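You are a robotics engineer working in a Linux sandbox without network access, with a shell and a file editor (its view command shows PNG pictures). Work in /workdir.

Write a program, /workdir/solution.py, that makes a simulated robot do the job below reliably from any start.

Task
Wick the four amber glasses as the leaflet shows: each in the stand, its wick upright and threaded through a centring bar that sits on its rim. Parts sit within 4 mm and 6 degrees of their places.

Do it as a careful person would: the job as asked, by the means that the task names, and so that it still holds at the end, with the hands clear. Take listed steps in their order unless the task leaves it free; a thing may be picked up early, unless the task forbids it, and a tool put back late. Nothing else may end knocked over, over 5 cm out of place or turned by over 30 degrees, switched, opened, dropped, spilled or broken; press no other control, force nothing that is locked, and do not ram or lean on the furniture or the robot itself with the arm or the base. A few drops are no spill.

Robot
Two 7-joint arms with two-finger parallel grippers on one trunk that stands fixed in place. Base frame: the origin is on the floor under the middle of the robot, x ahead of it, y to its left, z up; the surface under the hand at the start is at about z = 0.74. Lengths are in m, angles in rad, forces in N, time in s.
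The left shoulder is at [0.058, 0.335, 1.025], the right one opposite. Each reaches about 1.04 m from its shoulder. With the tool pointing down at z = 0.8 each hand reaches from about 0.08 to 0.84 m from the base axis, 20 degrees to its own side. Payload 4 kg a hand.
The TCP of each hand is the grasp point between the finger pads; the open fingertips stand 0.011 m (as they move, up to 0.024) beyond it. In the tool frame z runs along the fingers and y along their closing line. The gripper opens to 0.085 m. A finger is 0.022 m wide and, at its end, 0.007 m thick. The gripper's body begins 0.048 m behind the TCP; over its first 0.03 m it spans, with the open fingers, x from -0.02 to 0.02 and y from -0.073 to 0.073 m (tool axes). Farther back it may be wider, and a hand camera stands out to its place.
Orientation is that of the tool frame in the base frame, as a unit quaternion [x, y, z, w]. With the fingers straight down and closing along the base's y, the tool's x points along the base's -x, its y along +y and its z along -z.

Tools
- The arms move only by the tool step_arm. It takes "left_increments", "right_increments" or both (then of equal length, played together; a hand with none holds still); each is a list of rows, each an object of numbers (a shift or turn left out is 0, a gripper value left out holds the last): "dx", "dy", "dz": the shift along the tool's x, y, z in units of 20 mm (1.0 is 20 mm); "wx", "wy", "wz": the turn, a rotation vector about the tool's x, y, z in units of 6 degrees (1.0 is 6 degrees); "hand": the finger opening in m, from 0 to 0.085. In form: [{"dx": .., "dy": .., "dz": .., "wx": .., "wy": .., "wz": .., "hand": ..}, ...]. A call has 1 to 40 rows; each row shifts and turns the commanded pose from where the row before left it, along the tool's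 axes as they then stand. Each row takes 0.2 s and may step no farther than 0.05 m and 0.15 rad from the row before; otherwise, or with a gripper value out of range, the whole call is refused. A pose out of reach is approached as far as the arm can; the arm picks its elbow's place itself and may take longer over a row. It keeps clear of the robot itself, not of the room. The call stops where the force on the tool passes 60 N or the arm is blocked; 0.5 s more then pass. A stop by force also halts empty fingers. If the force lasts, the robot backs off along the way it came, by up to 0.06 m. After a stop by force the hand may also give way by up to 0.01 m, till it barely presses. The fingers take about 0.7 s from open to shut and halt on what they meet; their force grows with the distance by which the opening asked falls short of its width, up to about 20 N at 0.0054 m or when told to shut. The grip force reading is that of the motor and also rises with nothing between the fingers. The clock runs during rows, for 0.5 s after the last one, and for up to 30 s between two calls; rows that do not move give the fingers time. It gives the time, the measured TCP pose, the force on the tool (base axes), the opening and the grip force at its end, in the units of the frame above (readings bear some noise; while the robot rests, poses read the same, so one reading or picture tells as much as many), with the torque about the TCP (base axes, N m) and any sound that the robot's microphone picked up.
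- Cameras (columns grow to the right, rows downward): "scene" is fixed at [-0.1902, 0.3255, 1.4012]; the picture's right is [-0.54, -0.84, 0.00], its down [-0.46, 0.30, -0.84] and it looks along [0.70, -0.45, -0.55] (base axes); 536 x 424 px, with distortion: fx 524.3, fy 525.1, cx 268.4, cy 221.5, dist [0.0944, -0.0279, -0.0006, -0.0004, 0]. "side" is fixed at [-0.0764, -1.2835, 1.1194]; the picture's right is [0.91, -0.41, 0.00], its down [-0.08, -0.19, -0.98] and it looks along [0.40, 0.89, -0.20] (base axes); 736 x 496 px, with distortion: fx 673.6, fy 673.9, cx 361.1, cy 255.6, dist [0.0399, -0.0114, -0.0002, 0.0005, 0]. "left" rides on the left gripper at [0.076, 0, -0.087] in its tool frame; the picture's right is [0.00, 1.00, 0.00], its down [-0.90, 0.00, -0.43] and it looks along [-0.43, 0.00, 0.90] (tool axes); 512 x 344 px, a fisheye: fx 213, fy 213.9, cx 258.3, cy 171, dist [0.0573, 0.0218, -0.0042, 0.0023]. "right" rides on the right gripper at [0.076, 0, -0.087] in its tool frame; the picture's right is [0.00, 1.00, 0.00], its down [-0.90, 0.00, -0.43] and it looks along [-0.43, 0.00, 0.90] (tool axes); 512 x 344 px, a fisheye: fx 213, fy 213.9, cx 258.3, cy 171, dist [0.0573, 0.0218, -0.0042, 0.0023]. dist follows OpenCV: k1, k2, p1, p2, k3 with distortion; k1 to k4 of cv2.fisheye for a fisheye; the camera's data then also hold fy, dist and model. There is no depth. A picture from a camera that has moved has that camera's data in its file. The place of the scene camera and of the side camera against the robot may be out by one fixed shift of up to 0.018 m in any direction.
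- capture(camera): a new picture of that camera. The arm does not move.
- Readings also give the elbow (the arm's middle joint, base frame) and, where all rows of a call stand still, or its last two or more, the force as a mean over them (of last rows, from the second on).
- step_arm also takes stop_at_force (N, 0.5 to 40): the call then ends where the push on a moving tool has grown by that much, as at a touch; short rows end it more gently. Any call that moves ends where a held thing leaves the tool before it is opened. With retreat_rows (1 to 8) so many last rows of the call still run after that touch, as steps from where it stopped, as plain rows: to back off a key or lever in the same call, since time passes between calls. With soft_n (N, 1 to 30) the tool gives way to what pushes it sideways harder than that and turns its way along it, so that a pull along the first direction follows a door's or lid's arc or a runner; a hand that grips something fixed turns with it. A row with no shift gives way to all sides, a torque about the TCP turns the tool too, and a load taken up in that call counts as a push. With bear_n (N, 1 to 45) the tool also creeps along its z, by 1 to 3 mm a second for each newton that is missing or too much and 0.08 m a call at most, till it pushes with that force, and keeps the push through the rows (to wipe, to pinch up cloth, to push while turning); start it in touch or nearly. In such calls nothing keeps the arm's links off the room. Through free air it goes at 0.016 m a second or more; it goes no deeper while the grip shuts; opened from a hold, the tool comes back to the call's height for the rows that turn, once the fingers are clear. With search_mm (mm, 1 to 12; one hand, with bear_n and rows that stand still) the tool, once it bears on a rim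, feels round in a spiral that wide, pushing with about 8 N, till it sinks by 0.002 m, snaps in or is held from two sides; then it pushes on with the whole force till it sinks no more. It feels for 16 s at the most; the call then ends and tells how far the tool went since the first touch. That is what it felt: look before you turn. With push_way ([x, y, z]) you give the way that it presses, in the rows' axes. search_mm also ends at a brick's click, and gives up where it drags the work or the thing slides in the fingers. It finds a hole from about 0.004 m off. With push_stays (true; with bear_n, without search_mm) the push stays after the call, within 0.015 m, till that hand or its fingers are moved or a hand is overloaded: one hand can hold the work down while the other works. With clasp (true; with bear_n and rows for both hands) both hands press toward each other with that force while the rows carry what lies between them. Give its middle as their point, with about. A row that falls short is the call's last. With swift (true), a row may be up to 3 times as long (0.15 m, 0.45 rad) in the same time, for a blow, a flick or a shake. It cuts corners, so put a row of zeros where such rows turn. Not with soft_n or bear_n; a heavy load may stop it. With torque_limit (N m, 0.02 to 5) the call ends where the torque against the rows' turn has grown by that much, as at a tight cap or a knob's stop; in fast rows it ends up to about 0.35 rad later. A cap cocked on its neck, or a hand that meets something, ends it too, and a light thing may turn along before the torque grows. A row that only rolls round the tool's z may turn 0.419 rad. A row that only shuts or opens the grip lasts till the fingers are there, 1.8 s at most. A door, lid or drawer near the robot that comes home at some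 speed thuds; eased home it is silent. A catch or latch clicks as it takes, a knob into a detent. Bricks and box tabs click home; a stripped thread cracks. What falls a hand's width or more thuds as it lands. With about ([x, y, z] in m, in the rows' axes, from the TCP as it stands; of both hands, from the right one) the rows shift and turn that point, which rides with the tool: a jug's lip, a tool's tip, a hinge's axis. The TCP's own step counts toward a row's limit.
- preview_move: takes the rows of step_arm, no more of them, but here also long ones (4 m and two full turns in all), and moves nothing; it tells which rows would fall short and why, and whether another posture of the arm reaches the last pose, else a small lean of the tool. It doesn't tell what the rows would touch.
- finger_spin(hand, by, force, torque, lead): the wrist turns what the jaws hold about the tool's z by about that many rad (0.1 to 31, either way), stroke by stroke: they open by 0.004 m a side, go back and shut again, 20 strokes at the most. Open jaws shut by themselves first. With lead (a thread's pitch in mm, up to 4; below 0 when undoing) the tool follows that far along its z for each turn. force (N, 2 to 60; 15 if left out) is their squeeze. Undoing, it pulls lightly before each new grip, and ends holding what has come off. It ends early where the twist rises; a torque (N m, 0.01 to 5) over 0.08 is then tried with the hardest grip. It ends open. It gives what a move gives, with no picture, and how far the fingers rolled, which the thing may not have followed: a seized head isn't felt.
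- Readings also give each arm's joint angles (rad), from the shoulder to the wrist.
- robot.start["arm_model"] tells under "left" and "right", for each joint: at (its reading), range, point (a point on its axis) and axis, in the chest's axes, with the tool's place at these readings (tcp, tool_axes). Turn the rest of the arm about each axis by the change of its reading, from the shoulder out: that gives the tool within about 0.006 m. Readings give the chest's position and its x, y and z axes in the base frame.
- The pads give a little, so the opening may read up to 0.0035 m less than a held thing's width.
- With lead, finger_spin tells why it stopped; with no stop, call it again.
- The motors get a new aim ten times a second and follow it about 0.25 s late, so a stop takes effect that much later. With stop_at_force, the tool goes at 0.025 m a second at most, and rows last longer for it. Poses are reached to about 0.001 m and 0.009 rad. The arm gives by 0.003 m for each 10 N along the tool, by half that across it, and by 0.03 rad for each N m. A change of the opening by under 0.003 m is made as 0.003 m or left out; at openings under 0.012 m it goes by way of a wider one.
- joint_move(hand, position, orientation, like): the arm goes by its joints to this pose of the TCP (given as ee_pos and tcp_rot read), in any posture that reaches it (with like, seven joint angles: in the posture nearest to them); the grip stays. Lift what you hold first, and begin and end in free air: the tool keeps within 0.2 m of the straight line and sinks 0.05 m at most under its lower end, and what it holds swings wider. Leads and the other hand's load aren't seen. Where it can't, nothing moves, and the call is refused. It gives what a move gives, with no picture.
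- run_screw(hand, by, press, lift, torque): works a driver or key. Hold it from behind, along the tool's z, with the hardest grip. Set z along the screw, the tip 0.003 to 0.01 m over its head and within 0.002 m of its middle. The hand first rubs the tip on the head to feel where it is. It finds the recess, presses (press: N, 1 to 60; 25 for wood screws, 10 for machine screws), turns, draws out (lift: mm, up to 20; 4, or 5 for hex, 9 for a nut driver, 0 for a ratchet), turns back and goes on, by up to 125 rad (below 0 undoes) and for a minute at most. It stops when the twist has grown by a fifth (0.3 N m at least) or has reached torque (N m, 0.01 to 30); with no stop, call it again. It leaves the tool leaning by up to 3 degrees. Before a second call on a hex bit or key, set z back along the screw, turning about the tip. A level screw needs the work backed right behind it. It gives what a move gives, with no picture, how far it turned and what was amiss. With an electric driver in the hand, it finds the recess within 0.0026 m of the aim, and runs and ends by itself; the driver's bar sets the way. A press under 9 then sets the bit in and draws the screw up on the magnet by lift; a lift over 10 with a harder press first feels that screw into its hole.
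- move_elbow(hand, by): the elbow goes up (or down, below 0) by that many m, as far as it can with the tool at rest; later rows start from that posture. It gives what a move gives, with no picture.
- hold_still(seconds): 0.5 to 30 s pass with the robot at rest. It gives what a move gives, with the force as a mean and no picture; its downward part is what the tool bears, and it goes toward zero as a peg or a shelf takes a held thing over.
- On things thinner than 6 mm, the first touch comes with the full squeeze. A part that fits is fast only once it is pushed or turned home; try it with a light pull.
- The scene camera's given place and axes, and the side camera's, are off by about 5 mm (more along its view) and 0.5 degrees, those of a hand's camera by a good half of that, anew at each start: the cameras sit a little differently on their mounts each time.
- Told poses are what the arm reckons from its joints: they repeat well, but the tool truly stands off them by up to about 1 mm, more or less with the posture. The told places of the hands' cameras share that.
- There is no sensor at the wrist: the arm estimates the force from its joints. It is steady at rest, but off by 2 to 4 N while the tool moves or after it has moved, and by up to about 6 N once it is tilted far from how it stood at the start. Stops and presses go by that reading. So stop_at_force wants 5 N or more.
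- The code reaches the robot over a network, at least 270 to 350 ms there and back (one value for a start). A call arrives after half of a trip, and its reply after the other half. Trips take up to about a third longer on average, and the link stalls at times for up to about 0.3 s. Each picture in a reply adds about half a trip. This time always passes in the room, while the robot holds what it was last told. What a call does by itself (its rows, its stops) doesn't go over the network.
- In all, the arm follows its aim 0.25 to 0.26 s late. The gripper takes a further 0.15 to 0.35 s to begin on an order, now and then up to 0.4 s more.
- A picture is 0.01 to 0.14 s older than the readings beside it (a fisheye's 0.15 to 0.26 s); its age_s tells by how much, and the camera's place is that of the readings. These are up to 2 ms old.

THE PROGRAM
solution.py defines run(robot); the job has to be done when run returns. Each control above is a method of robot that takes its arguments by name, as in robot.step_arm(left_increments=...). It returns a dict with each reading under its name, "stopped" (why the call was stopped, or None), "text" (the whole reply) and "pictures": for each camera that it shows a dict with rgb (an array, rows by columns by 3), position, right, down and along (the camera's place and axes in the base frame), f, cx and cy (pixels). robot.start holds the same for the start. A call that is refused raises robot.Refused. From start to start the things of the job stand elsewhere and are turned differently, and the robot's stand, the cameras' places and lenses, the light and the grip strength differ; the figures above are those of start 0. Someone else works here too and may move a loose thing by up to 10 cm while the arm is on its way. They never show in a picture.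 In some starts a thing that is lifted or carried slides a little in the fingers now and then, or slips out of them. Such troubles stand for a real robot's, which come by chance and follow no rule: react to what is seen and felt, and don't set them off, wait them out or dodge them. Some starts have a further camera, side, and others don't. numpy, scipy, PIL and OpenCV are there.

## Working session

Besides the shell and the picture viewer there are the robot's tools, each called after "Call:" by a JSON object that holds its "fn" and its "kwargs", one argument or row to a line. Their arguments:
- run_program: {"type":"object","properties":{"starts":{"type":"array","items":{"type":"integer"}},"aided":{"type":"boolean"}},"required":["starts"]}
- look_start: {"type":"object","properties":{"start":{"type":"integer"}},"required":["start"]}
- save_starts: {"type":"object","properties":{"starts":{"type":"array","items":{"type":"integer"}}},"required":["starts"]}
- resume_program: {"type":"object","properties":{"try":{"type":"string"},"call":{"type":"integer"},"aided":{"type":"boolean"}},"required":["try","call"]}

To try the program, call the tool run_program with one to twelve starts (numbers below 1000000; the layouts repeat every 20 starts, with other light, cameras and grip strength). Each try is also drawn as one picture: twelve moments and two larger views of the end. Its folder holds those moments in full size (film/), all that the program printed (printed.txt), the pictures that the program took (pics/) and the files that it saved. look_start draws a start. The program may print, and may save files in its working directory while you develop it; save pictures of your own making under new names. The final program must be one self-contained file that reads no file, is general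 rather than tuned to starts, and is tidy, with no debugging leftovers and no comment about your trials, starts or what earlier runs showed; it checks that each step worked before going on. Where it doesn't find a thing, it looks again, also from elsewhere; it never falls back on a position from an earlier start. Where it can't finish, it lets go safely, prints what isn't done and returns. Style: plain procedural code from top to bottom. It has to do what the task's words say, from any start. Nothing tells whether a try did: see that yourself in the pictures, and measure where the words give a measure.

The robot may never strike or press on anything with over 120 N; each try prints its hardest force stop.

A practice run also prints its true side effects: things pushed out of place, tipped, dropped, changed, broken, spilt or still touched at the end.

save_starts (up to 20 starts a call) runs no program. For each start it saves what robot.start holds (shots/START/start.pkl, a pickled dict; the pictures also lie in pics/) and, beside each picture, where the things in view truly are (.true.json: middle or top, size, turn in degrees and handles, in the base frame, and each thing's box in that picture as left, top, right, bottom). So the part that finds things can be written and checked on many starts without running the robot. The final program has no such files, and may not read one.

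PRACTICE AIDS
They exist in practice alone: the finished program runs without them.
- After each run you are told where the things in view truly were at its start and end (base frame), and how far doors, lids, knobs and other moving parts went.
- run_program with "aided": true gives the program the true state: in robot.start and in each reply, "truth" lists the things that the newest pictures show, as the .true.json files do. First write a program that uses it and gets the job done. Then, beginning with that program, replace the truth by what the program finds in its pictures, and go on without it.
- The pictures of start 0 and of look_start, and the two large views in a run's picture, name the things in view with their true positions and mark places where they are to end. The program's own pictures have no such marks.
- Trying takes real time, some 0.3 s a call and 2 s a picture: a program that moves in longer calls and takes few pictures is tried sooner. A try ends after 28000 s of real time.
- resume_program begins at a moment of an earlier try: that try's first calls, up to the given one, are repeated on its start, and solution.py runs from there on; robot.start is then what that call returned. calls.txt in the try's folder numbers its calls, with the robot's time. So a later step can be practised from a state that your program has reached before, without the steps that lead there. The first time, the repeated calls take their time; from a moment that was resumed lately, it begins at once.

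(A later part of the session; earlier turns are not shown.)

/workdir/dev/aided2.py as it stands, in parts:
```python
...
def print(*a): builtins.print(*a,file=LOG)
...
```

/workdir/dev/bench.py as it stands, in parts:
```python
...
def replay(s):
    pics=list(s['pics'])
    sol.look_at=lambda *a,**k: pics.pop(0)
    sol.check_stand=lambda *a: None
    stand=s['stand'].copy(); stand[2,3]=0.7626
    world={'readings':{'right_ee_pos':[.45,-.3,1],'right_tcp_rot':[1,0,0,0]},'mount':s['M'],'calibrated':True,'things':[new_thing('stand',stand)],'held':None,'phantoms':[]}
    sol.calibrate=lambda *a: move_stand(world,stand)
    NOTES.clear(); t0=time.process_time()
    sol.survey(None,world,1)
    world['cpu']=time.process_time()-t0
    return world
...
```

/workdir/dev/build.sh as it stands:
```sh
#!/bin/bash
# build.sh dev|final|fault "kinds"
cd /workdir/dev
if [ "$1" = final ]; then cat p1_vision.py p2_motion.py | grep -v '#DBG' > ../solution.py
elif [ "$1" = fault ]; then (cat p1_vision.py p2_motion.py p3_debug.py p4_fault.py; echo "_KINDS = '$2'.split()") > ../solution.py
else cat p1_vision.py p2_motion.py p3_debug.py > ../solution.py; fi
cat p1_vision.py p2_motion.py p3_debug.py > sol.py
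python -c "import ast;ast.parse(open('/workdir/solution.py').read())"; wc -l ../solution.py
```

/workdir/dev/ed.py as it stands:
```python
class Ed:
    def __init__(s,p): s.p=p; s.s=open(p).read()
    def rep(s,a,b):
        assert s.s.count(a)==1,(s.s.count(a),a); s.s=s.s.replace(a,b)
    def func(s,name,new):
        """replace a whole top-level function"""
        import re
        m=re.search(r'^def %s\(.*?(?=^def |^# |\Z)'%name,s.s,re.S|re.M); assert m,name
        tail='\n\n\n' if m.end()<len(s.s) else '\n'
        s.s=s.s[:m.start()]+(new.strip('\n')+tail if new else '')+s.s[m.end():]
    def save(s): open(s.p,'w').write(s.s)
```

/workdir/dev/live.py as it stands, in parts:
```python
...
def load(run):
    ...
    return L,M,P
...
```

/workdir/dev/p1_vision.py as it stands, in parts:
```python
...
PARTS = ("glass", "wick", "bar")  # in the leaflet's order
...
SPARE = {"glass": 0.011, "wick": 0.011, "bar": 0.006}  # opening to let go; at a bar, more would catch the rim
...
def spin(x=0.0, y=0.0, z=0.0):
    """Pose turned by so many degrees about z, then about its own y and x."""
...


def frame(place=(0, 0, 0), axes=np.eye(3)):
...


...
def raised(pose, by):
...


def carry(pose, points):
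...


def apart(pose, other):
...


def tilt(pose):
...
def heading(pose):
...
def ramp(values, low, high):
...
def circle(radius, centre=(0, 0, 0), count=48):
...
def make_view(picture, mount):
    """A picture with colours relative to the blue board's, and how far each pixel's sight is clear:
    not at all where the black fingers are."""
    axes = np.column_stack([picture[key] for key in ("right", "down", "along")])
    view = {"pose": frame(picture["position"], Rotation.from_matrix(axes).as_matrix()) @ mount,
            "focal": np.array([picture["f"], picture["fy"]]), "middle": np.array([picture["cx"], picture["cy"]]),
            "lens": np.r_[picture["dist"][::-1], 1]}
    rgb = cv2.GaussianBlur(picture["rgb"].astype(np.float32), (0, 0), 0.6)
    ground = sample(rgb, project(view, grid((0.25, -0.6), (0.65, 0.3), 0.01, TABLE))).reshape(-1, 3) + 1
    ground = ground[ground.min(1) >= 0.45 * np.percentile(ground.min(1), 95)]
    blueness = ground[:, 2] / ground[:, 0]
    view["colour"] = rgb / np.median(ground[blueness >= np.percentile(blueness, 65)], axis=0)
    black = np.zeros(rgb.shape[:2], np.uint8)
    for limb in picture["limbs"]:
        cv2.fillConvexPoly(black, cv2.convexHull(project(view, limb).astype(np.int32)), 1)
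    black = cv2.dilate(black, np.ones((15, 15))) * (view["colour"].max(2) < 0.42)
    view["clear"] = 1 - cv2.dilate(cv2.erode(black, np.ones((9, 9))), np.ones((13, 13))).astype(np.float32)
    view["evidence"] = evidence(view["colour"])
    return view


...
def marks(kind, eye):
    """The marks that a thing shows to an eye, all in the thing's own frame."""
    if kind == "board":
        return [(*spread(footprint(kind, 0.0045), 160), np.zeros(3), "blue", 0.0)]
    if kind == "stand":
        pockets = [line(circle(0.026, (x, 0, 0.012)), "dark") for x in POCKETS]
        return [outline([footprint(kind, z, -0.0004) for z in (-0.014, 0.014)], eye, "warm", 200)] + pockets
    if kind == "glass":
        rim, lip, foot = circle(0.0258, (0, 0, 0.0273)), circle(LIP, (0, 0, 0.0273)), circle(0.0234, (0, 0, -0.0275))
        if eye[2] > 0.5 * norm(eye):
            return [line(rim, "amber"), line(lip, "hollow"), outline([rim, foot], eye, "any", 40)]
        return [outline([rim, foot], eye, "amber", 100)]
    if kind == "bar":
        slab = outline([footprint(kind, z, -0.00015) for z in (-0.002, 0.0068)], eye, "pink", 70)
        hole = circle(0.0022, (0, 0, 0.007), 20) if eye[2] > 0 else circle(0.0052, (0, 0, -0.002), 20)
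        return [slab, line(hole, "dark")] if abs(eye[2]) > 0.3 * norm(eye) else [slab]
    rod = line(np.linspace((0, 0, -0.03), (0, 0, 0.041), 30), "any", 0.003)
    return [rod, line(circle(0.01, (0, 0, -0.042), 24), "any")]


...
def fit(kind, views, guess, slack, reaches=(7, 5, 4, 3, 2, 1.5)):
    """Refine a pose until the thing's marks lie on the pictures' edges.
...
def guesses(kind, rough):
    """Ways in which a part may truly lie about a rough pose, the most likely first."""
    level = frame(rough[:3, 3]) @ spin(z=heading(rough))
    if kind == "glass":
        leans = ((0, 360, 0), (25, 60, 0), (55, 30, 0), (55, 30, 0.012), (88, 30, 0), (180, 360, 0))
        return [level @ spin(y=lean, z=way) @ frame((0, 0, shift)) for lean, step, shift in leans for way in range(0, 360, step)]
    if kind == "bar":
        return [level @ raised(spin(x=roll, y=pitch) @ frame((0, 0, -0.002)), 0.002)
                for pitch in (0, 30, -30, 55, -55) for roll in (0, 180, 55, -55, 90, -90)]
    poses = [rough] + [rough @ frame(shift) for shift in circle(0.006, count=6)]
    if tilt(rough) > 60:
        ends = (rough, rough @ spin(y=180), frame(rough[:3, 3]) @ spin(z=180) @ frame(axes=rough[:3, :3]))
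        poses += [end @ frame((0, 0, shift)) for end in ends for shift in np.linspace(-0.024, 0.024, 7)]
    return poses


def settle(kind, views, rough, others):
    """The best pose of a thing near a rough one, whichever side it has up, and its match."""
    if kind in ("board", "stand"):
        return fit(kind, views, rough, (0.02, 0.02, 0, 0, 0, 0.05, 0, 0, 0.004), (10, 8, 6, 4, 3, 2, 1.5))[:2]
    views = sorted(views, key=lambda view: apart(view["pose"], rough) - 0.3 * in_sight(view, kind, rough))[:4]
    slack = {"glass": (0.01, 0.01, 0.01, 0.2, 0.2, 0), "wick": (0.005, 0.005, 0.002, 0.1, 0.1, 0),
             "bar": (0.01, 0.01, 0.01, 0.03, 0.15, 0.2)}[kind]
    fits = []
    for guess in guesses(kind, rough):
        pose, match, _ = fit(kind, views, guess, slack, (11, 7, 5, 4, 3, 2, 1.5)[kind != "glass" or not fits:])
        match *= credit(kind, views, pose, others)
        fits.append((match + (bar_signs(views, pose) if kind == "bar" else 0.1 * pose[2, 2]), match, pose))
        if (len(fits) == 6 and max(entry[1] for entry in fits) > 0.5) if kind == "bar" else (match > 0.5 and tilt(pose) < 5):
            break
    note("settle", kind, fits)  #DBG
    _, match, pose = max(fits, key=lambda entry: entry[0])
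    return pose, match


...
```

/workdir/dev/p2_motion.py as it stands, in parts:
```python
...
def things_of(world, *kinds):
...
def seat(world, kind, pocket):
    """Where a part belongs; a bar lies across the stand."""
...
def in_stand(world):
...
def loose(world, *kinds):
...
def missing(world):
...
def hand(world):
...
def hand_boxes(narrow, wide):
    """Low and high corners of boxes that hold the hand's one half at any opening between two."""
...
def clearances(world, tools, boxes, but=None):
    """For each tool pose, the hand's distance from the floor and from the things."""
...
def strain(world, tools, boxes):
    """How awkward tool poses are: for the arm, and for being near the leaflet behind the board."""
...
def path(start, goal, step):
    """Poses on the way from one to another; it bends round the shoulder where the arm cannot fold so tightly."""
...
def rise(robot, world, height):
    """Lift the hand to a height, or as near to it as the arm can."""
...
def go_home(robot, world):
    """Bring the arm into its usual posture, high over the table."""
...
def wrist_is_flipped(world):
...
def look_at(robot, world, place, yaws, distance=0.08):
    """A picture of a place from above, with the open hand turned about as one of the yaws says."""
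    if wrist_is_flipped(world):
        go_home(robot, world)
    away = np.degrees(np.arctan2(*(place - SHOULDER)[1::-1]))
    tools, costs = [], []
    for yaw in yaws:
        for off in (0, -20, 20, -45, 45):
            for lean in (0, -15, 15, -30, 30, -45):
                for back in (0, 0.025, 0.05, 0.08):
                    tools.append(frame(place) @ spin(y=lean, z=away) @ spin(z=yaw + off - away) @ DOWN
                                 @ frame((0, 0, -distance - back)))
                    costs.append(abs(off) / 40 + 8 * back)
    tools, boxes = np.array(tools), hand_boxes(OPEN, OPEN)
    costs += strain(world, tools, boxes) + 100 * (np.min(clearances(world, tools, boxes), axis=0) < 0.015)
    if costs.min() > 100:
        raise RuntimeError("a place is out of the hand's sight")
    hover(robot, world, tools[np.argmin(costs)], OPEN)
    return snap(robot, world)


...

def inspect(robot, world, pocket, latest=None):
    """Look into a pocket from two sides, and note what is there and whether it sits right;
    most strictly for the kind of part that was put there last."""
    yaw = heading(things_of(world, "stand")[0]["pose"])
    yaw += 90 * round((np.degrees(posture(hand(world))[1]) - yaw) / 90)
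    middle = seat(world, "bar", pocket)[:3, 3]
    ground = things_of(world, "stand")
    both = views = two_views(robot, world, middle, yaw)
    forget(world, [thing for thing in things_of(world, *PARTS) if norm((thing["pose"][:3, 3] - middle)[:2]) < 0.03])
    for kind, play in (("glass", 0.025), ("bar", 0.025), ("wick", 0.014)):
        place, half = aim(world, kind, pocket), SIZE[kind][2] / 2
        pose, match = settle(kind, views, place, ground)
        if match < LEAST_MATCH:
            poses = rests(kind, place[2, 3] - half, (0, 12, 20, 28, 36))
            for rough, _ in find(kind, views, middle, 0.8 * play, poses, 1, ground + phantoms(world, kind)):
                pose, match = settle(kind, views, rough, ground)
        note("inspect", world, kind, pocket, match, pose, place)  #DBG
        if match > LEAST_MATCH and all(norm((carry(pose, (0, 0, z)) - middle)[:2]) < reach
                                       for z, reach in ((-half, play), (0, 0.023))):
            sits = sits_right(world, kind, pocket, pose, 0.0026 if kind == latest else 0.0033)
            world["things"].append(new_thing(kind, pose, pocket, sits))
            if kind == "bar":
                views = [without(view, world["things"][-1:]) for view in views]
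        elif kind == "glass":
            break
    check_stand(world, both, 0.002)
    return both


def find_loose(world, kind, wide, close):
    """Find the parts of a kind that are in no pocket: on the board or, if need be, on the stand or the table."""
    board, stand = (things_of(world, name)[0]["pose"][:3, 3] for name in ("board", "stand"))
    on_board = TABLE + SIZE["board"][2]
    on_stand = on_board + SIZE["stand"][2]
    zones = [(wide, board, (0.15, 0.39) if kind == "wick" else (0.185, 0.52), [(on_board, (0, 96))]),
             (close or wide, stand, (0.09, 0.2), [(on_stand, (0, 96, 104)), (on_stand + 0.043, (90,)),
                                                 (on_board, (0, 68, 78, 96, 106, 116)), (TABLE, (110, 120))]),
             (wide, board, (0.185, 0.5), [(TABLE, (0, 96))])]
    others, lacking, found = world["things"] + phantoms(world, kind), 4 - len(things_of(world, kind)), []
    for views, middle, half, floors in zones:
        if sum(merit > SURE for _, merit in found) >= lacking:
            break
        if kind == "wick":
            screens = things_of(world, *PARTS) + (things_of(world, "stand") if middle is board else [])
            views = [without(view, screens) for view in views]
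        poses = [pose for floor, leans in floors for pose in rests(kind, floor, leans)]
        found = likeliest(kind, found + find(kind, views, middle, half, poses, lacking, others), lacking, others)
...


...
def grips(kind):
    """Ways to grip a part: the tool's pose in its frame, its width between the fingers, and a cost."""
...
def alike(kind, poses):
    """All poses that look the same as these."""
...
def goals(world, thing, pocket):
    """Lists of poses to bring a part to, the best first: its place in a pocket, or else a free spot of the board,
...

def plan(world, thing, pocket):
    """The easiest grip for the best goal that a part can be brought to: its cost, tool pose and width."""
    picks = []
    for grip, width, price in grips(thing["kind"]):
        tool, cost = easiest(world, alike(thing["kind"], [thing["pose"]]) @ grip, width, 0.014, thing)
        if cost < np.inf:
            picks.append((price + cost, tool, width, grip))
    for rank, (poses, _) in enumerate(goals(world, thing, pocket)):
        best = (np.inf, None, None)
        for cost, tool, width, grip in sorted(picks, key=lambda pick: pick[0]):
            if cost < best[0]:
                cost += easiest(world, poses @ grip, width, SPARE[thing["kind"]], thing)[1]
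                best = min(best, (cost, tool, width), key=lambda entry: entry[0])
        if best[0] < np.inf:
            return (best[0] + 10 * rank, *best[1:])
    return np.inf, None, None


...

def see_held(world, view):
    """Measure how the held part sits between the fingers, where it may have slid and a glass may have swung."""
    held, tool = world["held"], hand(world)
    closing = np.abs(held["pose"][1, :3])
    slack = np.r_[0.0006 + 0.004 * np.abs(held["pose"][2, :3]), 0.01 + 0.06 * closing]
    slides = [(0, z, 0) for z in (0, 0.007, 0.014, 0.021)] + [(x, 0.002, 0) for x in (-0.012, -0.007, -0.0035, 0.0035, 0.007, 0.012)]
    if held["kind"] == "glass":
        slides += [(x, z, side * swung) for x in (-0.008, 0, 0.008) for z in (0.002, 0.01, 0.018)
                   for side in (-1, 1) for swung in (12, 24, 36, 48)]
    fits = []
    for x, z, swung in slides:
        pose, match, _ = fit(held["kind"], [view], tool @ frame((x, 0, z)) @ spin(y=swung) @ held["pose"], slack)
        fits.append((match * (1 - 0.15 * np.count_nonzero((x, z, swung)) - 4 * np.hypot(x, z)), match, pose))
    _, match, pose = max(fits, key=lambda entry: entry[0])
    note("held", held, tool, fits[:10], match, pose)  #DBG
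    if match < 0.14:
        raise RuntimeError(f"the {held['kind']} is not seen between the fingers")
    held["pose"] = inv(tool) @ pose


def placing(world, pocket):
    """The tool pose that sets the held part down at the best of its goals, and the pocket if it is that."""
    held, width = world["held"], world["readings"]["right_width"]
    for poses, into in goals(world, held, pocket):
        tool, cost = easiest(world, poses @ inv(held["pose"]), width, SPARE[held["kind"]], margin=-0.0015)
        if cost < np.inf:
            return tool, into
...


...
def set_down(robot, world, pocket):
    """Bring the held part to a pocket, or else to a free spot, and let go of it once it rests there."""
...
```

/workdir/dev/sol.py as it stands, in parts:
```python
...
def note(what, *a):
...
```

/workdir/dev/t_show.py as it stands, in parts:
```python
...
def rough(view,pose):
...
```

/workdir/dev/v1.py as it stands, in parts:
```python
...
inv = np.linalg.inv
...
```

View /workdir/v/a.png

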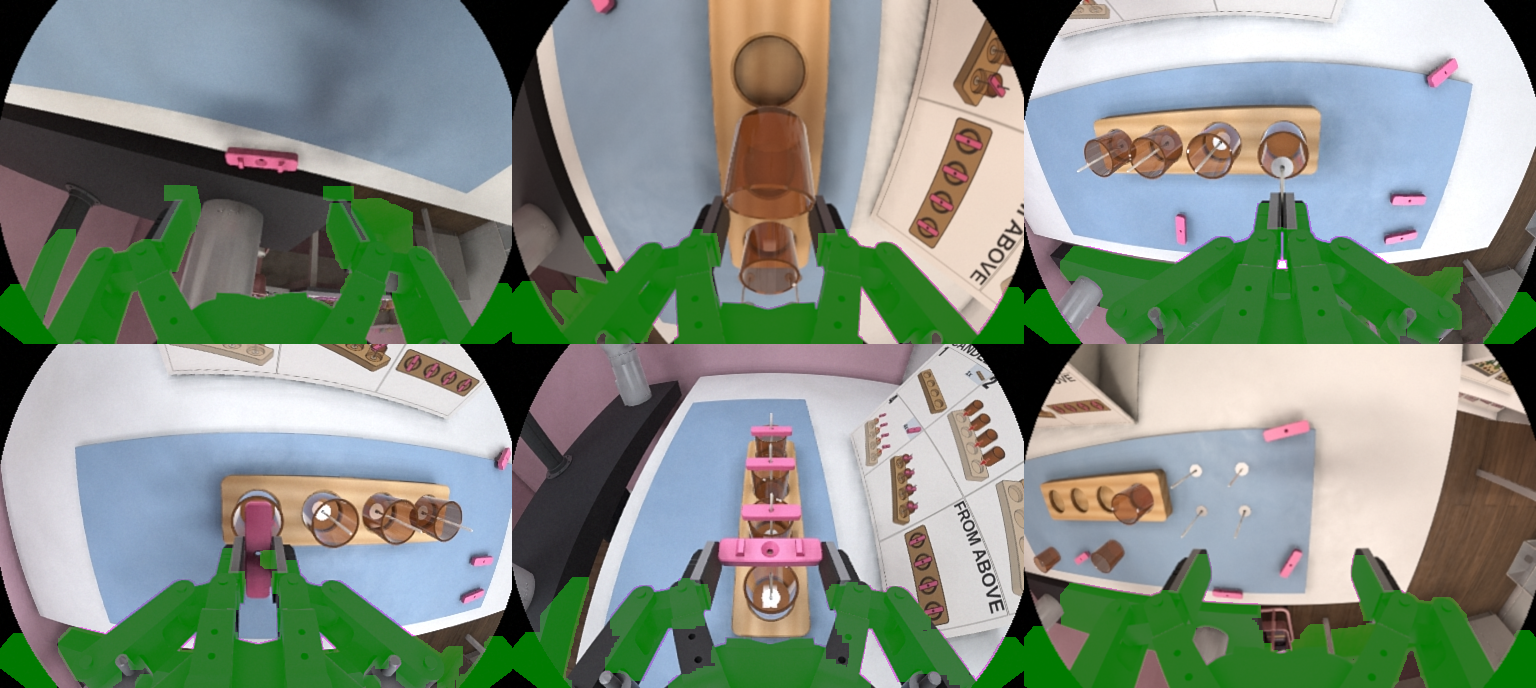

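```bash
cd /workdir/dev; export OMP_NUM_THREADS=1 OPENBLAS_NUM_THREADS=1; cat > /tmp/e.py <<'E'
import sys; sys.path.insert(0,'/workdir/dev')
from ed import Ed
e=Ed('p1_vision.py')
e.rep("""    black = np.zeros(rgb.shape[:2], np.uint8)
""","""    black = cv2.circle(np.ones(rgb.shape[:2], np.uint8), view["middle"].astype(int), int(0.47 * rgb.shape[1]), 0, -1)
""")
e.rep("not at all where the black fingers are.","not at all where the black fingers and the lens's black corners are.")
e.save()
e=Ed('p2_motion.py')
e.func('see_held','''
def see_held(world, view):
    """Measure how the held part sits between the fingers, where it may have slid and a glass may have swung."""
    held, tool = world["held"], hand(world)
    closing = np.abs(held["pose"][1, :3])
    slack = np.r_[0.0006 + 0.004 * np.abs(held["pose"][2, :3]), 0.01 + 0.06 * closing]
    slides = [(0, z, 0) for z in (0, 0.007, 0.014, 0.021)] + [(x, 0.002, 0) for x in (-0.012, -0.007, -0.0035, 0.0035, 0.007, 0.012)]
    swings = [(x, z, side * swung) for x in (-0.008, 0, 0.008) for z in (0, 0.009, 0.018, 0.027)
              for side in (-1, 1) for swung in (12, 24, 36, 48)]
    fits = []
    for x, z, swung in slides + swings * (held["kind"] == "glass"):
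        if swung and fits[0][1] > 0.5:
            break
        guess = tool @ frame((x, 0, 0.01)) @ spin(y=swung) @ frame((0, 0, z - 0.01)) @ held["pose"]
        pose, match, _ = fit(held["kind"], [view], guess, slack)
        fits.append((match * (1 - 0.15 * (x != 0) - 0.15 * (z != 0) - 4 * np.hypot(x, z)), match, pose))
    _, match, pose = max(fits, key=lambda entry: entry[0])
    note("held", held, tool, fits[:10], match, pose)  #DBG
    if match < (0.3 if held["kind"] == "glass" else 0.14):
        raise RuntimeError(f"the {held['kind']} is not seen between the fingers")
    held["pose"] = inv(tool) @ pose
''')
e.save()
E
python /tmp/e.py; ./build.sh dev;  python t_held2.py 014 015 016 | grep glass; python t_close2.py '01[456]*' | grep -v ': $'
```

```text
1207 ../solution.py
142:111 glass m0.43 slid15 [ 6.6 -5.4 -6.9] t53/31 <<<
143:128 glass m0.39 slid2 [-0.4 -0.4 -5.4] t1/177 <<<
143:183 glass m0.30 slid6 [ 0.5 -0.9  0.1] t22/174 <<<
143:264 glass m0.37 slid6 [ 1.1  0.4 -3.1] t1/173 <<<
143:351 glass m0.35 slid7 [ 0.7  0.1 -4.1] t1/175 <<<
143:499 glass m0.29 slid7 [ 0.7 -0.8 -1.2] t20/175 <<<
145:144 glass m0.33 slid17 [ 0.5 -6.3 -3.1] t47/38 <<<
145:188 glass m0.22 slid16 [ 5.  -5.3  0.3] t17/34 <<<
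145:191 glass m0.52 slid4 [ 1.7 -1.6  0.1] t25/31 <<<
145:275 glass m0.37 slid18 [ -0.9 -11.5  -7.9] t48/37 <<<
150:144 glass m0.28 slid33 [ -1.  -32.3 -17.6] t5/71 <<<
155:53 glass m0.31 slid31 [ -0.8 -21.9  21.9] t27/34 <<<
155:56 glass m0.21 slid22 [-1.9 -8.2 27. ] t36/32 <<<
glass 153 rms [0.72 1.08 1.19] cpu 0.28
130: b262 t15>15 0.8mm 0.69 (-0.29)
132: b267 t0>1 1.1mm 0.59 (-0.10) | b288 t0>1 1.6mm 0.65 (-0.15) | b356 t90>90 1.7mm 0.61 (-0.17) | b374 t0>2 1.8mm 0.61 (-0.12)
134: b231 t16>15 1.1mm 0.79 (-0.26) | g384 t147>20 8.4mm 0.27 (-0.06)
135: b249 t0>1 1.4mm 0.72 (-0.17)
137: b346 t180>179 0.5mm 0.69 (-0.35) | b359 t90>92 1.3mm 0.58 (-0.17)
140: g120 t0>1 0.7mm 0.67 (-0.77)
141: b290 t180>179 0.9mm 0.71 (-0.16) | b324 t180>177 0.8mm 0.68 (-0.11) | b434 t90>91 0.7mm 0.59 (-0.16)
142: g195 t22>21 0.9mm 0.58 (-0.40) | b431 t15>17 0.9mm 0.70 (-0.11) | b449 t90>90 0.5mm 0.63 (-0.15) | b483 t90>0 8.3mm 0.25 (-0.04) | b518 t90>89 3.6mm 0.48 (-0.12) | b553 t90>90 1.1mm 0.56 (-0.16) | b587 t90>91 1.8mm 0.56 (-0.17) | b621 t90>91 1.5mm 0.49 (-0.14) | b656 t90>89 5.4mm 0.48 (-0.05)
143: g122 t88>90 2.5mm 0.65 (-0.16) | g177 t180>179 2.2mm 0.61 (-0.19) | g258 t180>179 2.1mm 0.59 (-0.16) | g311 t180>179 3.0mm 0.57 (-0.16) | g345 t180>179 2.3mm 0.65 (-0.24) | g459 t180>177 3.4mm 0.64 (-0.23) | g493 t180>177 2.7mm 0.55 (-0.12)
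144: g210 t88>89 1.5mm 0.69 (-0.19) | g244 t88>86 2.2mm 0.64 (-0.15) | g278 t88>90 1.6mm 0.69 (-0.18) | g313 t88>88 1.4mm 0.76 (-0.20) | g347 t88>87 2.1mm 0.66 (-0.14) | g381 t88>90 1.5mm 0.69 (-0.20) | g415 t88>87 2.2mm 0.67 (-0.15) | g449 t88>89 1.5mm 0.72 (-0.22) | g483 t88>86 2.2mm 0.67 (-0.15)
145: g104 t60>63 2.5mm 0.54 (-0.20) | g235 t53>53 1.0mm 0.44 (-0.13) | g331 t53>55 2.5mm 0.49 (-0.21) | b652 t90>91 1.8mm 0.64 (-0.18) | b665 t90>91 1.5mm 0.60 (-0.15)
146: g86 t17>16 0.9mm 0.72 (-0.54)
147: g68 t0>1 1.4mm 0.60 (-0.70) | g122 t25>23 1.3mm 0.67 (-0.37)
148: g110 t19>18 1.4mm 0.70 (-0.46) | b659 t180>178 1.6mm 0.69 (-0.17) | b693 t180>178 1.3mm 0.69 (-0.21)
149: g156 t88>87 1.9mm 0.63 (-0.11)
150: g104 t58>57 2.9mm 0.50 (-0.26) | g197 t63>63 2.5mm 0.50 (-0.22) | g231 t63>58 3.2mm 0.44 (-0.17) | g265 t63>58 2.5mm 0.44 (-0.17) | g299 t63>58 2.9mm 0.44 (-0.19) | g333 t63>58 2.7mm 0.45 (-0.19) | g367 t63>64 2.3mm 0.48 (-0.16) | g401 t63>58 2.8mm 0.45 (-0.18) | g435 t63>62 2.0mm 0.49 (-0.22) | g469 t88>87 2.1mm 0.66 (-0.14)
153: g83 t25>26 2.2mm 0.66 (-0.28) | b174 t12>13 2.1mm 0.77 (-0.25)
154: b246 t16>15 0.5mm 0.78 (-0.24)
158: b256 t180>179 0.8mm 0.75 (-0.37) | b328 t90>90 0.3mm 0.65 (-0.18)
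159: b227 t180>179 0.9mm 0.71 (-0.35) | b264 t180>91 4.0mm 0.43 (-0.01) | b331 t180>180 0.9mm 0.73 (-0.31) | b368 t180>179 1.0mm 0.71 (-0.31) | b466 t0>2 1.6mm 0.59 (-0.12) | b681 t0>1 1.0mm 0.56 (-0.13)
160: b266 t90>90 0.5mm 0.64 (-0.18)
162: b301 t15>17 0.7mm 0.66 (-0.08) | b319 t90>89 4.4mm 0.61 (-0.09) | b338 t180>179 0.5mm 0.81 (-0.15) | b355 t90>92 0.4mm 0.64 (-0.18)
163: b247 t15>15 0.3mm 0.77 (-0.25)
```

```bash
cd /workdir/dev; export OMP_NUM_THREADS=1 OPENBLAS_NUM_THREADS=1; cat > /tmp/e.py <<'E'
import sys; sys.path.insert(0,'/workdir/dev')
from ed import Ed
e=Ed('p1_vision.py')
e.rep("""        return [level @ raised(spin(x=roll, y=pitch) @ frame((0, 0, -0.002)), 0.002)
                for pitch in (0, 30, -30, 55, -55) for roll in (0, 180, 55, -55, 90, -90)]
""","""        slab = frame(carry(rough, (0, 0, 0.002))) @ spin(z=heading(rough))
        return [slab @ spin(x=roll, y=pitch) @ frame((0, 0, -0.002))
                for pitch in (0, 30, -30, 55, -55) for roll in (0, 180, 55, -55, 90, -90)]
""")
e.rep("""    level = frame(rough[:3, 3]) @ spin(z=heading(rough))
    if kind == "glass":""","""    if kind == "glass":""")
e.rep("return [level @ spin(y=lean, z=way) @ frame((0, 0, shift)) for lean, step, shift in leans for way in range(0, 360, step)]",
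"""return [frame(rough[:3, 3]) @ spin(y=lean, z=way) @ frame((0, 0, shift))
                for lean, step, shift in leans for way in range(0, 360, step)]""")
e.rep("""[kind != "glass" or not fits:])""","""[kind == "wick" or (kind == "glass" and not fits):])""")
e.save()
e=Ed('p2_motion.py')
e.func('see_held','''
def see_held(world, view):
    """Measure how the held part sits between the fingers, where it may have slid."""
    held, tool = world["held"], hand(world)
    closing = np.abs(held["pose"][1, :3])
    slack = np.r_[0.0006 + 0.004 * np.abs(held["pose"][2, :3]), 0.01 + 0.06 * closing]
    slides = [(0, z) for z in (0, 0.007, 0.014, 0.021)] + [(x, 0.002) for x in (-0.012, -0.007, -0.0035, 0.0035, 0.007, 0.012)]
    fits = []
    for x, z in slides:
        pose, match, _ = fit(held["kind"], [view], tool @ frame((x, 0, z)) @ held["pose"], slack)
        fits.append((match * (1 - 0.15 * np.count_nonzero((x, z)) - 4 * np.hypot(x, z)), match, pose))
    _, match, pose = max(fits, key=lambda entry: entry[0])
    note("held", held, tool, fits, match, pose)  #DBG
    if match < (0.28 if held["kind"] == "glass" else 0.14):
        raise RuntimeError(f"the {held['kind']} is not seen between the fingers")
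    held["pose"] = inv(tool) @ pose
''')
e.rep("""            if wrist_is_flipped(world):
                go_home(robot, world)
            set_down(robot, world, None)""","""            rise(robot, world, 0.95)
            if wrist_is_flipped(world):
                go_home(robot, world)
            set_down(robot, world, None)""")
e.save()
E
python /tmp/e.py; ./build.sh dev; sed -i 's/if line.startswith(.  CLOSE.) and kind!=.wick.:/if line.startswith("  CLOSE") and kind in sys.argv[2:]:/' t_close2.py;  python t_close2.py '01[456]*' bar | grep -v ': $'
```

```text
1204 ../solution.py
130: b262 t15>15 0.8mm 0.68 (-0.16)
132: b267 t0>1 1.1mm 0.58 (-0.09) | b288 t0>1 1.6mm 0.65 (-0.14) | b356 t90>89 1.6mm 0.63 (-0.18) | b374 t0>2 1.8mm 0.61 (-0.12)
134: b231 t16>15 1.0mm 0.79 (-0.25)
135: b249 t0>1 1.4mm 0.73 (-0.17)
137: b346 t180>179 0.5mm 0.70 (-0.33) | b359 t90>92 1.2mm 0.57 (-0.16)
141: b290 t180>179 0.9mm 0.72 (-0.16) | b324 t180>178 0.8mm 0.67 (-0.11) | b434 t90>90 0.3mm 0.59 (-0.14)
142: b431 t15>17 0.9mm 0.71 (-0.11) | b449 t90>90 0.5mm 0.62 (-0.15) | b483 t90>91 1.7mm 0.45 (-0.10) | b518 t90>89 0.5mm 0.54 (-0.16) | b553 t90>90 1.2mm 0.55 (-0.15) | b587 t90>91 2.0mm 0.56 (-0.17) | b621 t90>91 1.6mm 0.49 (-0.14) | b656 t90>89 1.1mm 0.52 (-0.13)
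145: b652 t90>91 1.8mm 0.64 (-0.18) | b665 t90>91 1.5mm 0.60 (-0.15)
148: b659 t180>178 1.5mm 0.69 (-0.19) | b693 t180>178 1.3mm 0.70 (-0.18)
153: b174 t12>13 2.0mm 0.76 (-0.24)
154: b246 t16>15 0.5mm 0.78 (-0.25)
158: b256 t180>179 0.8mm 0.75 (-0.38) | b328 t90>90 0.3mm 0.65 (-0.18)
159: b227 t180>179 0.9mm 0.71 (-0.31) | b264 t180>179 1.2mm 0.67 (-0.32) | b331 t180>180 0.9mm 0.74 (-0.30) | b368 t180>179 1.0mm 0.71 (-0.32) | b466 t0>2 1.6mm 0.59 (-0.12) | b681 t0>1 1.0mm 0.56 (-0.13)
160: b266 t90>90 0.4mm 0.65 (-0.18)
162: b301 t15>17 0.7mm 0.66 (-0.07) | b319 t90>91 0.9mm 0.61 (-0.15) | b338 t180>179 0.5mm 0.81 (-0.15) | b355 t90>92 0.4mm 0.64 (-0.18)
163: b247 t15>15 0.3mm 0.78 (-0.25)
```

```bash
cd /workdir/dev; grep -n "INSPECT" ../runs/016_start159/dev_log.txt | grep -v " ok$" | grep -v "INSPECT bar . 0\.[0-2]" | cut -c1-150 | head; echo; cat ../runs/01[46]*/dev_log.txt | grep "INSPECT.*BAD" | cut -c1-150; echo; cat ../runs/01[46]*/dev_log.txt | grep "INSPECT.* ok" | awk '{print $2,$4}' | sort | awk '{k=$1; if(n[k]++<25) s[k]=s[k]" "$2} END{for(k in s) print k,n[k],s[k]}'
```

```text
110:  INSPECT wick 0 0.33 None 
158:  INSPECT wick 1 0.11 None 
200:  INSPECT wick 2 0.13 None 
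244:  INSPECT wick 3 0.11 None 
1077:  INSPECT wick 1 0.49 (0.4706 -0.2094 0.8137 t6 h-180) off [-3.1  0.3 -0.2] t5.8 h-0.0 BAD
1655:  INSPECT wick 2 0.49 (0.4639 -0.1320 0.8135 t8 h-180) off [ 4.3  1.  -0.3] t7.8 h0.0 BAD

  INSPECT wick 1 0.08 (0.5280 -0.1359 0.8138 t17 h90) off [ -9.8 -24.1  -0. ] t17.2 h-90.4 BAD
  INSPECT wick 2 0.09 (0.5259 -0.0575 0.8138 t17 h90) off [ -8.7 -24.1   0.1] t17.0 h-90.4 BAD
  INSPECT wick 1 0.84 (0.5195 -0.1626 0.8148 t0 h-180) off [-1.1  2.6  1.1] t0.3 h-0.0 BAD
  INSPECT wick 2 0.13 (0.4574 -0.1060 0.8133 t18 h90) off [  9.8 -24.4  -0.3] t18.0 h-90.0 BAD
  INSPECT wick 3 0.11 (0.4398 -0.0604 0.8133 t20 h180) off [27.1  7.1 -0.3] t19.7 h0.0 BAD
  INSPECT wick 0 0.09 (0.4774 -0.2629 0.8146 t18 h98) off [ -9.2 -24.3   1.3] t18.3 h-81.9 BAD
  INSPECT glass 3 0.30 (0.5542 0.0097 0.7888 t104 h90) off [ 14.4 -12.7  -2.9] t103.6 h-89.9 BAD
  INSPECT wick 3 0.09 (0.4977 0.0127 0.8129 t7 h144) off [ 19.2 -17.1  -0.2] t6.6 h-36.8 BAD
  INSPECT bar 1 0.65 (0.5183 -0.1630 0.8217 t1 h-179) off [0.2 2.1 0.3] t0.7 h0.6 BAD
  INSPECT bar 1 0.68 (0.5181 -0.1576 0.8221 t1 h-178) off [ 0.4 -3.1  0.7] t1.2 h1.3 BAD
  INSPECT bar 0 0.71 (0.5209 -0.2407 0.8218 t1 h-179) off [-0.9  2.1  0.4] t0.5 h0.2 BAD
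  INSPECT bar 0 0.69 (0.4703 -0.2866 0.8229 t2 h178) off [-1.9 -0.3  1.2] t1.7 h-2.2 BAD
  INSPECT wick 0 0.12 (0.4563 -0.2633 0.8143 t17 h90) off [ 10.5 -23.8   0.7] t16.8 h-90.3 BAD
  INSPECT wick 1 0.12 (0.4557 -0.1857 0.8140 t17 h90) off [ 11.1 -23.7   0.4] t17.0 h-90.3 BAD
  INSPECT wick 2 0.09 (0.4546 -0.1071 0.8136 t18 h90) off [ 11.2 -23.8   0. ] t17.7 h-90.3 BAD
  INSPECT wick 0 0.12 (0.5562 -0.2626 0.8126 t14 h90) off [ 11.6 -24.5  -0.5] t14.1 h-89.7 BAD
  INSPECT wick 0 0.11 (0.5559 -0.2627 0.8124 t14 h90) off [ 11.7 -24.4  -0.6] t14.3 h-89.7 BAD
  INSPECT glass 3 0.20 (0.5869 -0.0390 0.7675 t94 h89) off [-18.4 -14.3 -24.3] t93.8 h-90.4 BAD
  INSPECT wick 3 0.12 (0.5570 -0.0280 0.8128 t14 h90) off [ 11.5 -24.8  -0.3] t13.9 h-89.8 BAD
  INSPECT glass 1 0.40 (0.4735 -0.2097 0.7989 t168 h0) off [-5.8  0.6  6.8] t168.3 h180.0 BAD
  INSPECT wick 3 0.35 (0.4824 -0.0317 0.8135 t13 h90) off [-15.5 -21.3   0.1] t12.6 h-90.2 BAD
  INSPECT wick 3 0.80 (0.5713 -0.0545 0.8143 t0 h-180) off [-2.7  0.6  1.1] t0.1 h0.0 BAD
  INSPECT wick 1 0.49 (0.4706 -0.2094 0.8137 t6 h-180) off [-3.1  0.3 -0.2] t5.8 h-0.0 BAD
  INSPECT wick 2 0.49 (0.4639 -0.1320 0.8135 t8 h-180) off [ 4.3  1.  -0.3] t7.8 h0.0 BAD
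  INSPECT wick 0 0.36 (0.5042 -0.2650 0.8143 t16 h90) off [ 14.  -21.8   0.8] t16.1 h-90.1 BAD
  INSPECT wick 2 0.38 (0.4977 -0.1423 0.8154 t20 h180) off [19.4 11.6  1.8] t19.5 h-0.1 BAD
  INSPECT bar 0 0.75 (0.5183 -0.2884 0.8269 t179 h-179) off [-0.   1.4  5.8] t179.3 h0.5 BAD
  INSPECT wick 1 0.79 (0.5674 -0.2122 0.8142 t0 h180) off [0.6 2.9 0.6] t0.3 h-0.0 BAD

wick 404  0.44 0.48 0.49 0.49 0.50 0.50 0.50 0.50 0.50 0.51 0.51 0.51 0.51 0.51 0.51 0.52 0.52 0.53 0.53 0.53 0.53 0.53 0.54 0.54 0.54
glass 511  0.48 0.48 0.48 0.49 0.49 0.50 0.50 0.50 0.50 0.50 0.50 0.50 0.50 0.50 0.50 0.50 0.51 0.51 0.51 0.51 0.51 0.51 0.51 0.51 0.51
bar 248  0.54 0.55 0.56 0.56 0.56 0.56 0.56 0.56 0.56 0.57 0.57 0.57 0.57 0.58 0.58 0.58 0.58 0.58 0.58 0.58 0.58 0.58 0.58 0.59 0.59
```

```bash
cd /workdir/dev; export OMP_NUM_THREADS=1 OPENBLAS_NUM_THREADS=1; cat > t_plan3.py <<'E'
from live import *
for name in sys.argv[1:]:
    w=pickle.load(open('/workdir/v/w_%s.pkl'%name,'rb'))
    O=things_of(w,'stand')[0]['pose'][:3,3]*[1,1,0]
    print(name,'stand',O[:2],[(t['kind'][0],t['pocket']) for t in in_stand(w)])
    for th in things_of(w,*PARTS):
        if th['sits']: continue
        ps=[p for k,p in missing(w) if k==th['kind']]
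        p=min(ps,key=lambda p:apart(seat(w,th['kind'],p),th['pose']))
        if plan(w,th,p)[0]<np.inf: continue
        print('  ',th['kind'],np.round((th['pose'][:3,3]-O)*1e3),'x',th['pose'][:3,0],'z',th['pose'][:3,2],'near',[(o['kind'],np.round((o['pose'][:3,3]-O)*1e3).tolist()) for o in loose(w,*PARTS) if o is not th and apart(o['pose'],th['pose'])<.11])
        R=[]
        for grip,width,price in grips(th['kind']):
            tools=alike(th['kind'],[th['pose']])@grip; boxes=hand_boxes(width,width+.014)
            c=strain(w,tools,boxes); tools=tools[np.isfinite(c)]
            if not len(tools): continue
            lift=np.maximum(0.0005-clearances(w,tools,boxes,th)[0],0); tools[:,2,3]+=lift
            room=clearances(w,tools,boxes,th)[1]
            for t,l,r in zip(tools,lift,room):
                R.append((min(r-.001,.0075-l)*1e3,width*1e3,l*1e3,r*1e3,180-tilt(t),[int(1e3*clearances(w,t[None],boxes[k:k+1],th)[1][0]) for k in range(6)] if min(r-.001,.0075-l)>-.02 else None))
        for r in sorted(R,key=lambda r:-r[0])[:3]: print('      %.1f w%.0f lift%.1f room%.1f lean%.0f'%r[:5],r[5])
E
python t_plan3.py 140:221 142:352 144:214 148:663 141:260
```

```text
140:221 stand [ 0.47 -0.17] [('g', 0), ('g', 1), ('g', 2), ('w', 2), ('g', 3), ('w', 3)]
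   wick [ 28. -44. 785.] x [-0.07 -0.15 -0.99] z [ 0.33  0.93 -0.16] near []
      -0.2 w3 lift7.2 room0.8 lean46 [0, 13, 5, 23, 39, 39]
      -0.4 w3 lift3.3 room0.6 lean18 [0, 7, 2, 4, 36, 40]
      -1.0 w3 lift4.1 room-0.0 lean32 [0, 10, 11, 26, 58, 54]
142:352 stand [ 0.52 -0.17] [('g', 0), ('w', 0), ('g', 1), ('w', 1), ('g', 2), ('w', 2), ('g', 3), ('w', 3)]
   bar [-72.  86. 761.] x [-0.36  0.92  0.17] z [ 0.93  0.36 -0.02] near []
      -2.6 w9 lift2.4 room-1.6 lean10 [3, 1, 5, -1, 2, 12]
      -2.6 w9 lift2.4 room-1.6 lean10 [3, 1, 5, -1, 2, 30]
      -2.7 w9 lift0.0 room-1.7 lean11 [6, 1, 5, -1, 8, 26]
144:214 stand [ 0.52 -0.12] [('g', 0), ('g', 1), ('g', 3)]
   glass [   6. -203.  775.] x [-0.02 -0.05 -1.  ] z [ 0.05 -1.    0.05] near [('wick', [-14.0, -265.0, 756.0]), ('wick', [35.0, -290.0, 791.0]), ('wick', [-34.0, -289.0, 794.0]), ('wick', [35.0, -213.0, 792.0])]
      -0.8 w50 lift0.0 room0.2 lean28 [0, 7, 8, 7, 8, 34]
      -1.0 w50 lift5.8 room0.0 lean41 [0, 5, 10, 12, 8, 34]
      -1.5 w50 lift0.0 room-0.5 lean32 [0, 6, 9, 8, 5, 30]
148:663 stand [ 0.47 -0.17] [('g', 0), ('w', 0), ('g', 1), ('b', 1), ('w', 1), ('g', 2), ('b', 2), ('w', 2), ('g', 3), ('b', 3), ('w', 3)]
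   bar [-78.  92. 755.] x [-0.58  0.82  0.01] z [-0.02  0.   -1.  ] near []
      -2.3 w16 lift4.3 room-1.3 lean19 [10, 9, 6, -1, 12, 21]
      -2.3 w16 lift4.3 room-1.3 lean19 [10, 9, 6, -1, 12, 45]
      -9.1 w64 lift13.9 room-8.1 lean21 [0, 0, -5, -6, -8, -8]
141:260 stand [ 0.52 -0.17] [('g', 0), ('w', 0), ('g', 1), ('w', 1), ('g', 2), ('w', 2), ('g', 3), ('b', 3), ('w', 3)]
   bar [ -9. 109. 827.] x [1.   0.05 0.01] z [ 0.01 -0.   -1.  ] near []
      -0.4 w64 lift0.0 room0.6 lean0 [0, 20, 22, 28, 60, 52]
      -0.4 w64 lift0.0 room0.6 lean0 [0, 20, 22, 28, 60, 52]
      -0.4 w64 lift0.0 room0.6 lean0 [0, 20, 22, 28, 60, 52]
```

```bash
cd /workdir/dev; export OMP_NUM_THREADS=1 OPENBLAS_NUM_THREADS=1; cat > /tmp/e.py <<'E'
import sys; sys.path.insert(0,'/workdir/dev')
from ed import Ed
e=Ed('p2_motion.py')
e.func('easiest','''
def easiest(world, tools, width, spare, margin, but=None):
    """The easiest of some tool poses that keep a margin from the things, lifted just clear of the floor, and its cost.

    The hand's boxes are a little too large, so a margin just below zero is a tight fit.
    """
    boxes = hand_boxes(width, width + spare)
    costs = strain(world, tools, boxes)
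    if np.isinf(costs).all():
        return tools[0], np.inf
    tools, costs = tools[np.isfinite(costs)], costs[np.isfinite(costs)]
    lift = np.maximum(0.0005 - clearances(world, tools, boxes, but)[0], 0)
    tools[:, 2, 3] += lift
    room = clearances(world, tools, boxes, but)[1]
    costs += 150 * lift + ramp(room, 0.008, -0.002) + 15 * ramp(room, 0.001, -0.001)
    costs[(lift > 0.0075) | (room < margin)] = np.inf
    return tools[np.argmin(costs)], costs.min()
''')
e.func('plan','''
def plan(world, thing, pocket):
    """The easiest grip for the best goal that a part can be brought to: its cost, tool pose and width."""
    kind, picks, best = thing["kind"], [], (np.inf, None, None)
    for grip, width, price in grips(kind):
        tool, cost = easiest(world, alike(kind, [thing["pose"]]) @ grip, width, 0.014, -0.003, thing)
        picks.append((price + cost, tool, width, grip))
    for rank, (poses, _) in enumerate(goals(world, thing, pocket)):
        for cost, tool, width, grip in sorted(picks, key=lambda pick: pick[0]):
            if 10 * rank + cost < best[0]:
                cost += 10 * rank + easiest(world, poses @ grip, width, SPARE[kind], 0.001, thing)[1]
                best = min(best, (cost, tool, width), key=lambda entry: entry[0])
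        if best[0] < 10 * rank + 10:
            break
    return best
''')
e.rep("margin=-0.0015)","-0.0015)")
e.rep("def inspect(robot, world, pocket, latest=None):","def look_into(robot, world, pocket, latest):")
e.rep('''def find_loose(''','''def inspect(robot, world, pocket, latest=None):
    """Look into a pocket, and once more from other sides before anything in it counts as wrong. Gives the views."""
    known = sum(thing["pocket"] == pocket for thing in world["things"]) + (latest is not None)
    views = look_into(robot, world, pocket, latest)
    inside = [thing["sits"] for thing in world["things"] if thing["pocket"] == pocket]
    return views if all(inside) and len(inside) >= known else look_into(robot, world, pocket, latest)


def find_loose(''')
e.save()
E
python /tmp/e.py; ./build.sh dev; sed -i 's/^    sol.check_stand=lambda \*a: None/    sol.check_stand=lambda *a: None; sol.inspect=lambda r,w,p: sol.look_into(r,w,p,None)/' bench.py; python t_plan2.py 140:221 151:201 142:352 142:453 143:74 144:214 148:494 148:663 141:260 150:235;  (python t_plan.py 14 18 > /tmp/a.txt 2>&1 &) ; python t_plan.py 12 19 2>&1 | tail; sleep 3; cat /tmp/a.txt
```

```text
1214 ../solution.py
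140:221 wick [ 28 -44 785] t99: 10.1 0s w3 lean46 rel65 h34
151:201 wick [-37  28 781] t99: 4.2 0s w3 lean45 rel65 h35
142:352 bar [-72  86 761] t91: 37.4 0s w9 lean10 rel90 h2 | bar [ 101 -332  752] t17: 2.2 0s w16 lean5 rel12 h2
142:453 bar [-72  87 757] t91: inf 0s
143:74 glass [  4  42 797] t167: 22.9 0s w50 lean39 rel135 h3 | glass [-103  126  773] t87: 2.1 0s w51 lean57 rel30 h-2 | bar [ 103 -320  752] t15: 2.3 0s w16 lean3 rel12 h2
144:214 glass [   6 -203  775] t87: 29.0 0s w50 lean28 rel115 h2 | wick [ -14 -265  756] t95: 22.6 0s w3 lean24 rel115 h-20
148:494 bar [-77  92 756] t179: 33.2 0s w16 lean21 rel160 h-2
148:663 bar [-78  92 755] t179: 48.9 0s w16 lean19 rel160 h-2
141:260 bar [ -9 109 827] t180: 28.1 1s w64 lean20 rel160 h2
150:235 glass [-11 112 795] t52: 1.4 0s w51 lean37 rel15 h-3 | glass [-143  216  772] t88: 12.3 0s w51 lean24 rel65 h2 | bar [ 100 -289  750] t13: 2.5 0s w16 lean2 rel12 h4
12 9s g0.0:-96/0>-90/0 g0.1:-90/0>-90/0 g0.0:-86/0>-90/0 g1.0:-125/15>-75/15 w0.0:-90/0>-90/0 w0.0:-90/0>-90/0 w0.0:-90/0>-90/0 w0.0:-90/0>-90/0 b0.8:-52/0>0/0 b0.8:-204/0>0/0 b1.5:-83/0>-180/0 b0.9:-58/0>-180/0
19 11s g0.0:-90/0>-90/0 g0.0:-83/0>-90/0 g0.1:-42/0>-90/0 g0.4:-93/0>-90/0 w0.0:-90/0>-90/0 w0.0:-90/0>-90/0 w0.0:-90/0>-90/0 w0.0:-90/0>-90/0 b0.7:-80/0>-180/0 b0.8:-157/0>-180/0 b1.0:-87/12>-180/12 B23.5:-167/35>-90/40 aside t105 B21.5:-90/0>-90/0 aside t105 B3.7:-90/40>-90/65
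14 10s g0.0:-86/0>-90/0 g0.0:-89/0>-90/0 g0.1:-90/0>-90/0 g0.8:-140/15>-75/15 w0.0:-90/0>-90/0 w0.0:-90/0>-90/0 w0.0:-90/0>-90/0 w0.0:-90/0>-90/0 b0.8:-170/0>0/0 b1.4:-92/12>-180/12 b0.7:-66/0>-180/0 b1.6:-41/12>-180/12
18 12s g0.0:-88/0>-90/0 g0.0:-89/0>-90/0 g0.0:-97/0>-90/0 g0.4:-87/0>-90/0 w0.0:-90/0>-90/0 w0.0:-90/0>-90/0 w0.0:-90/0>-90/0 w0.0:-90/0>-90/0 b1.2:-110/12>-180/12 b0.7:-79/0>-180/0 b0.7:-92/0>-180/0 B24.3:-168/45>-90/30 aside t105 B4.1:-90/40>-270/65
```

```bash
cd /workdir/dev; cp p1_vision.py p1_v17.py; cp p2_motion.py p2_v17.py; ./build.sh fault "glass wick bar"
```

```text
1236 ../solution.py
```

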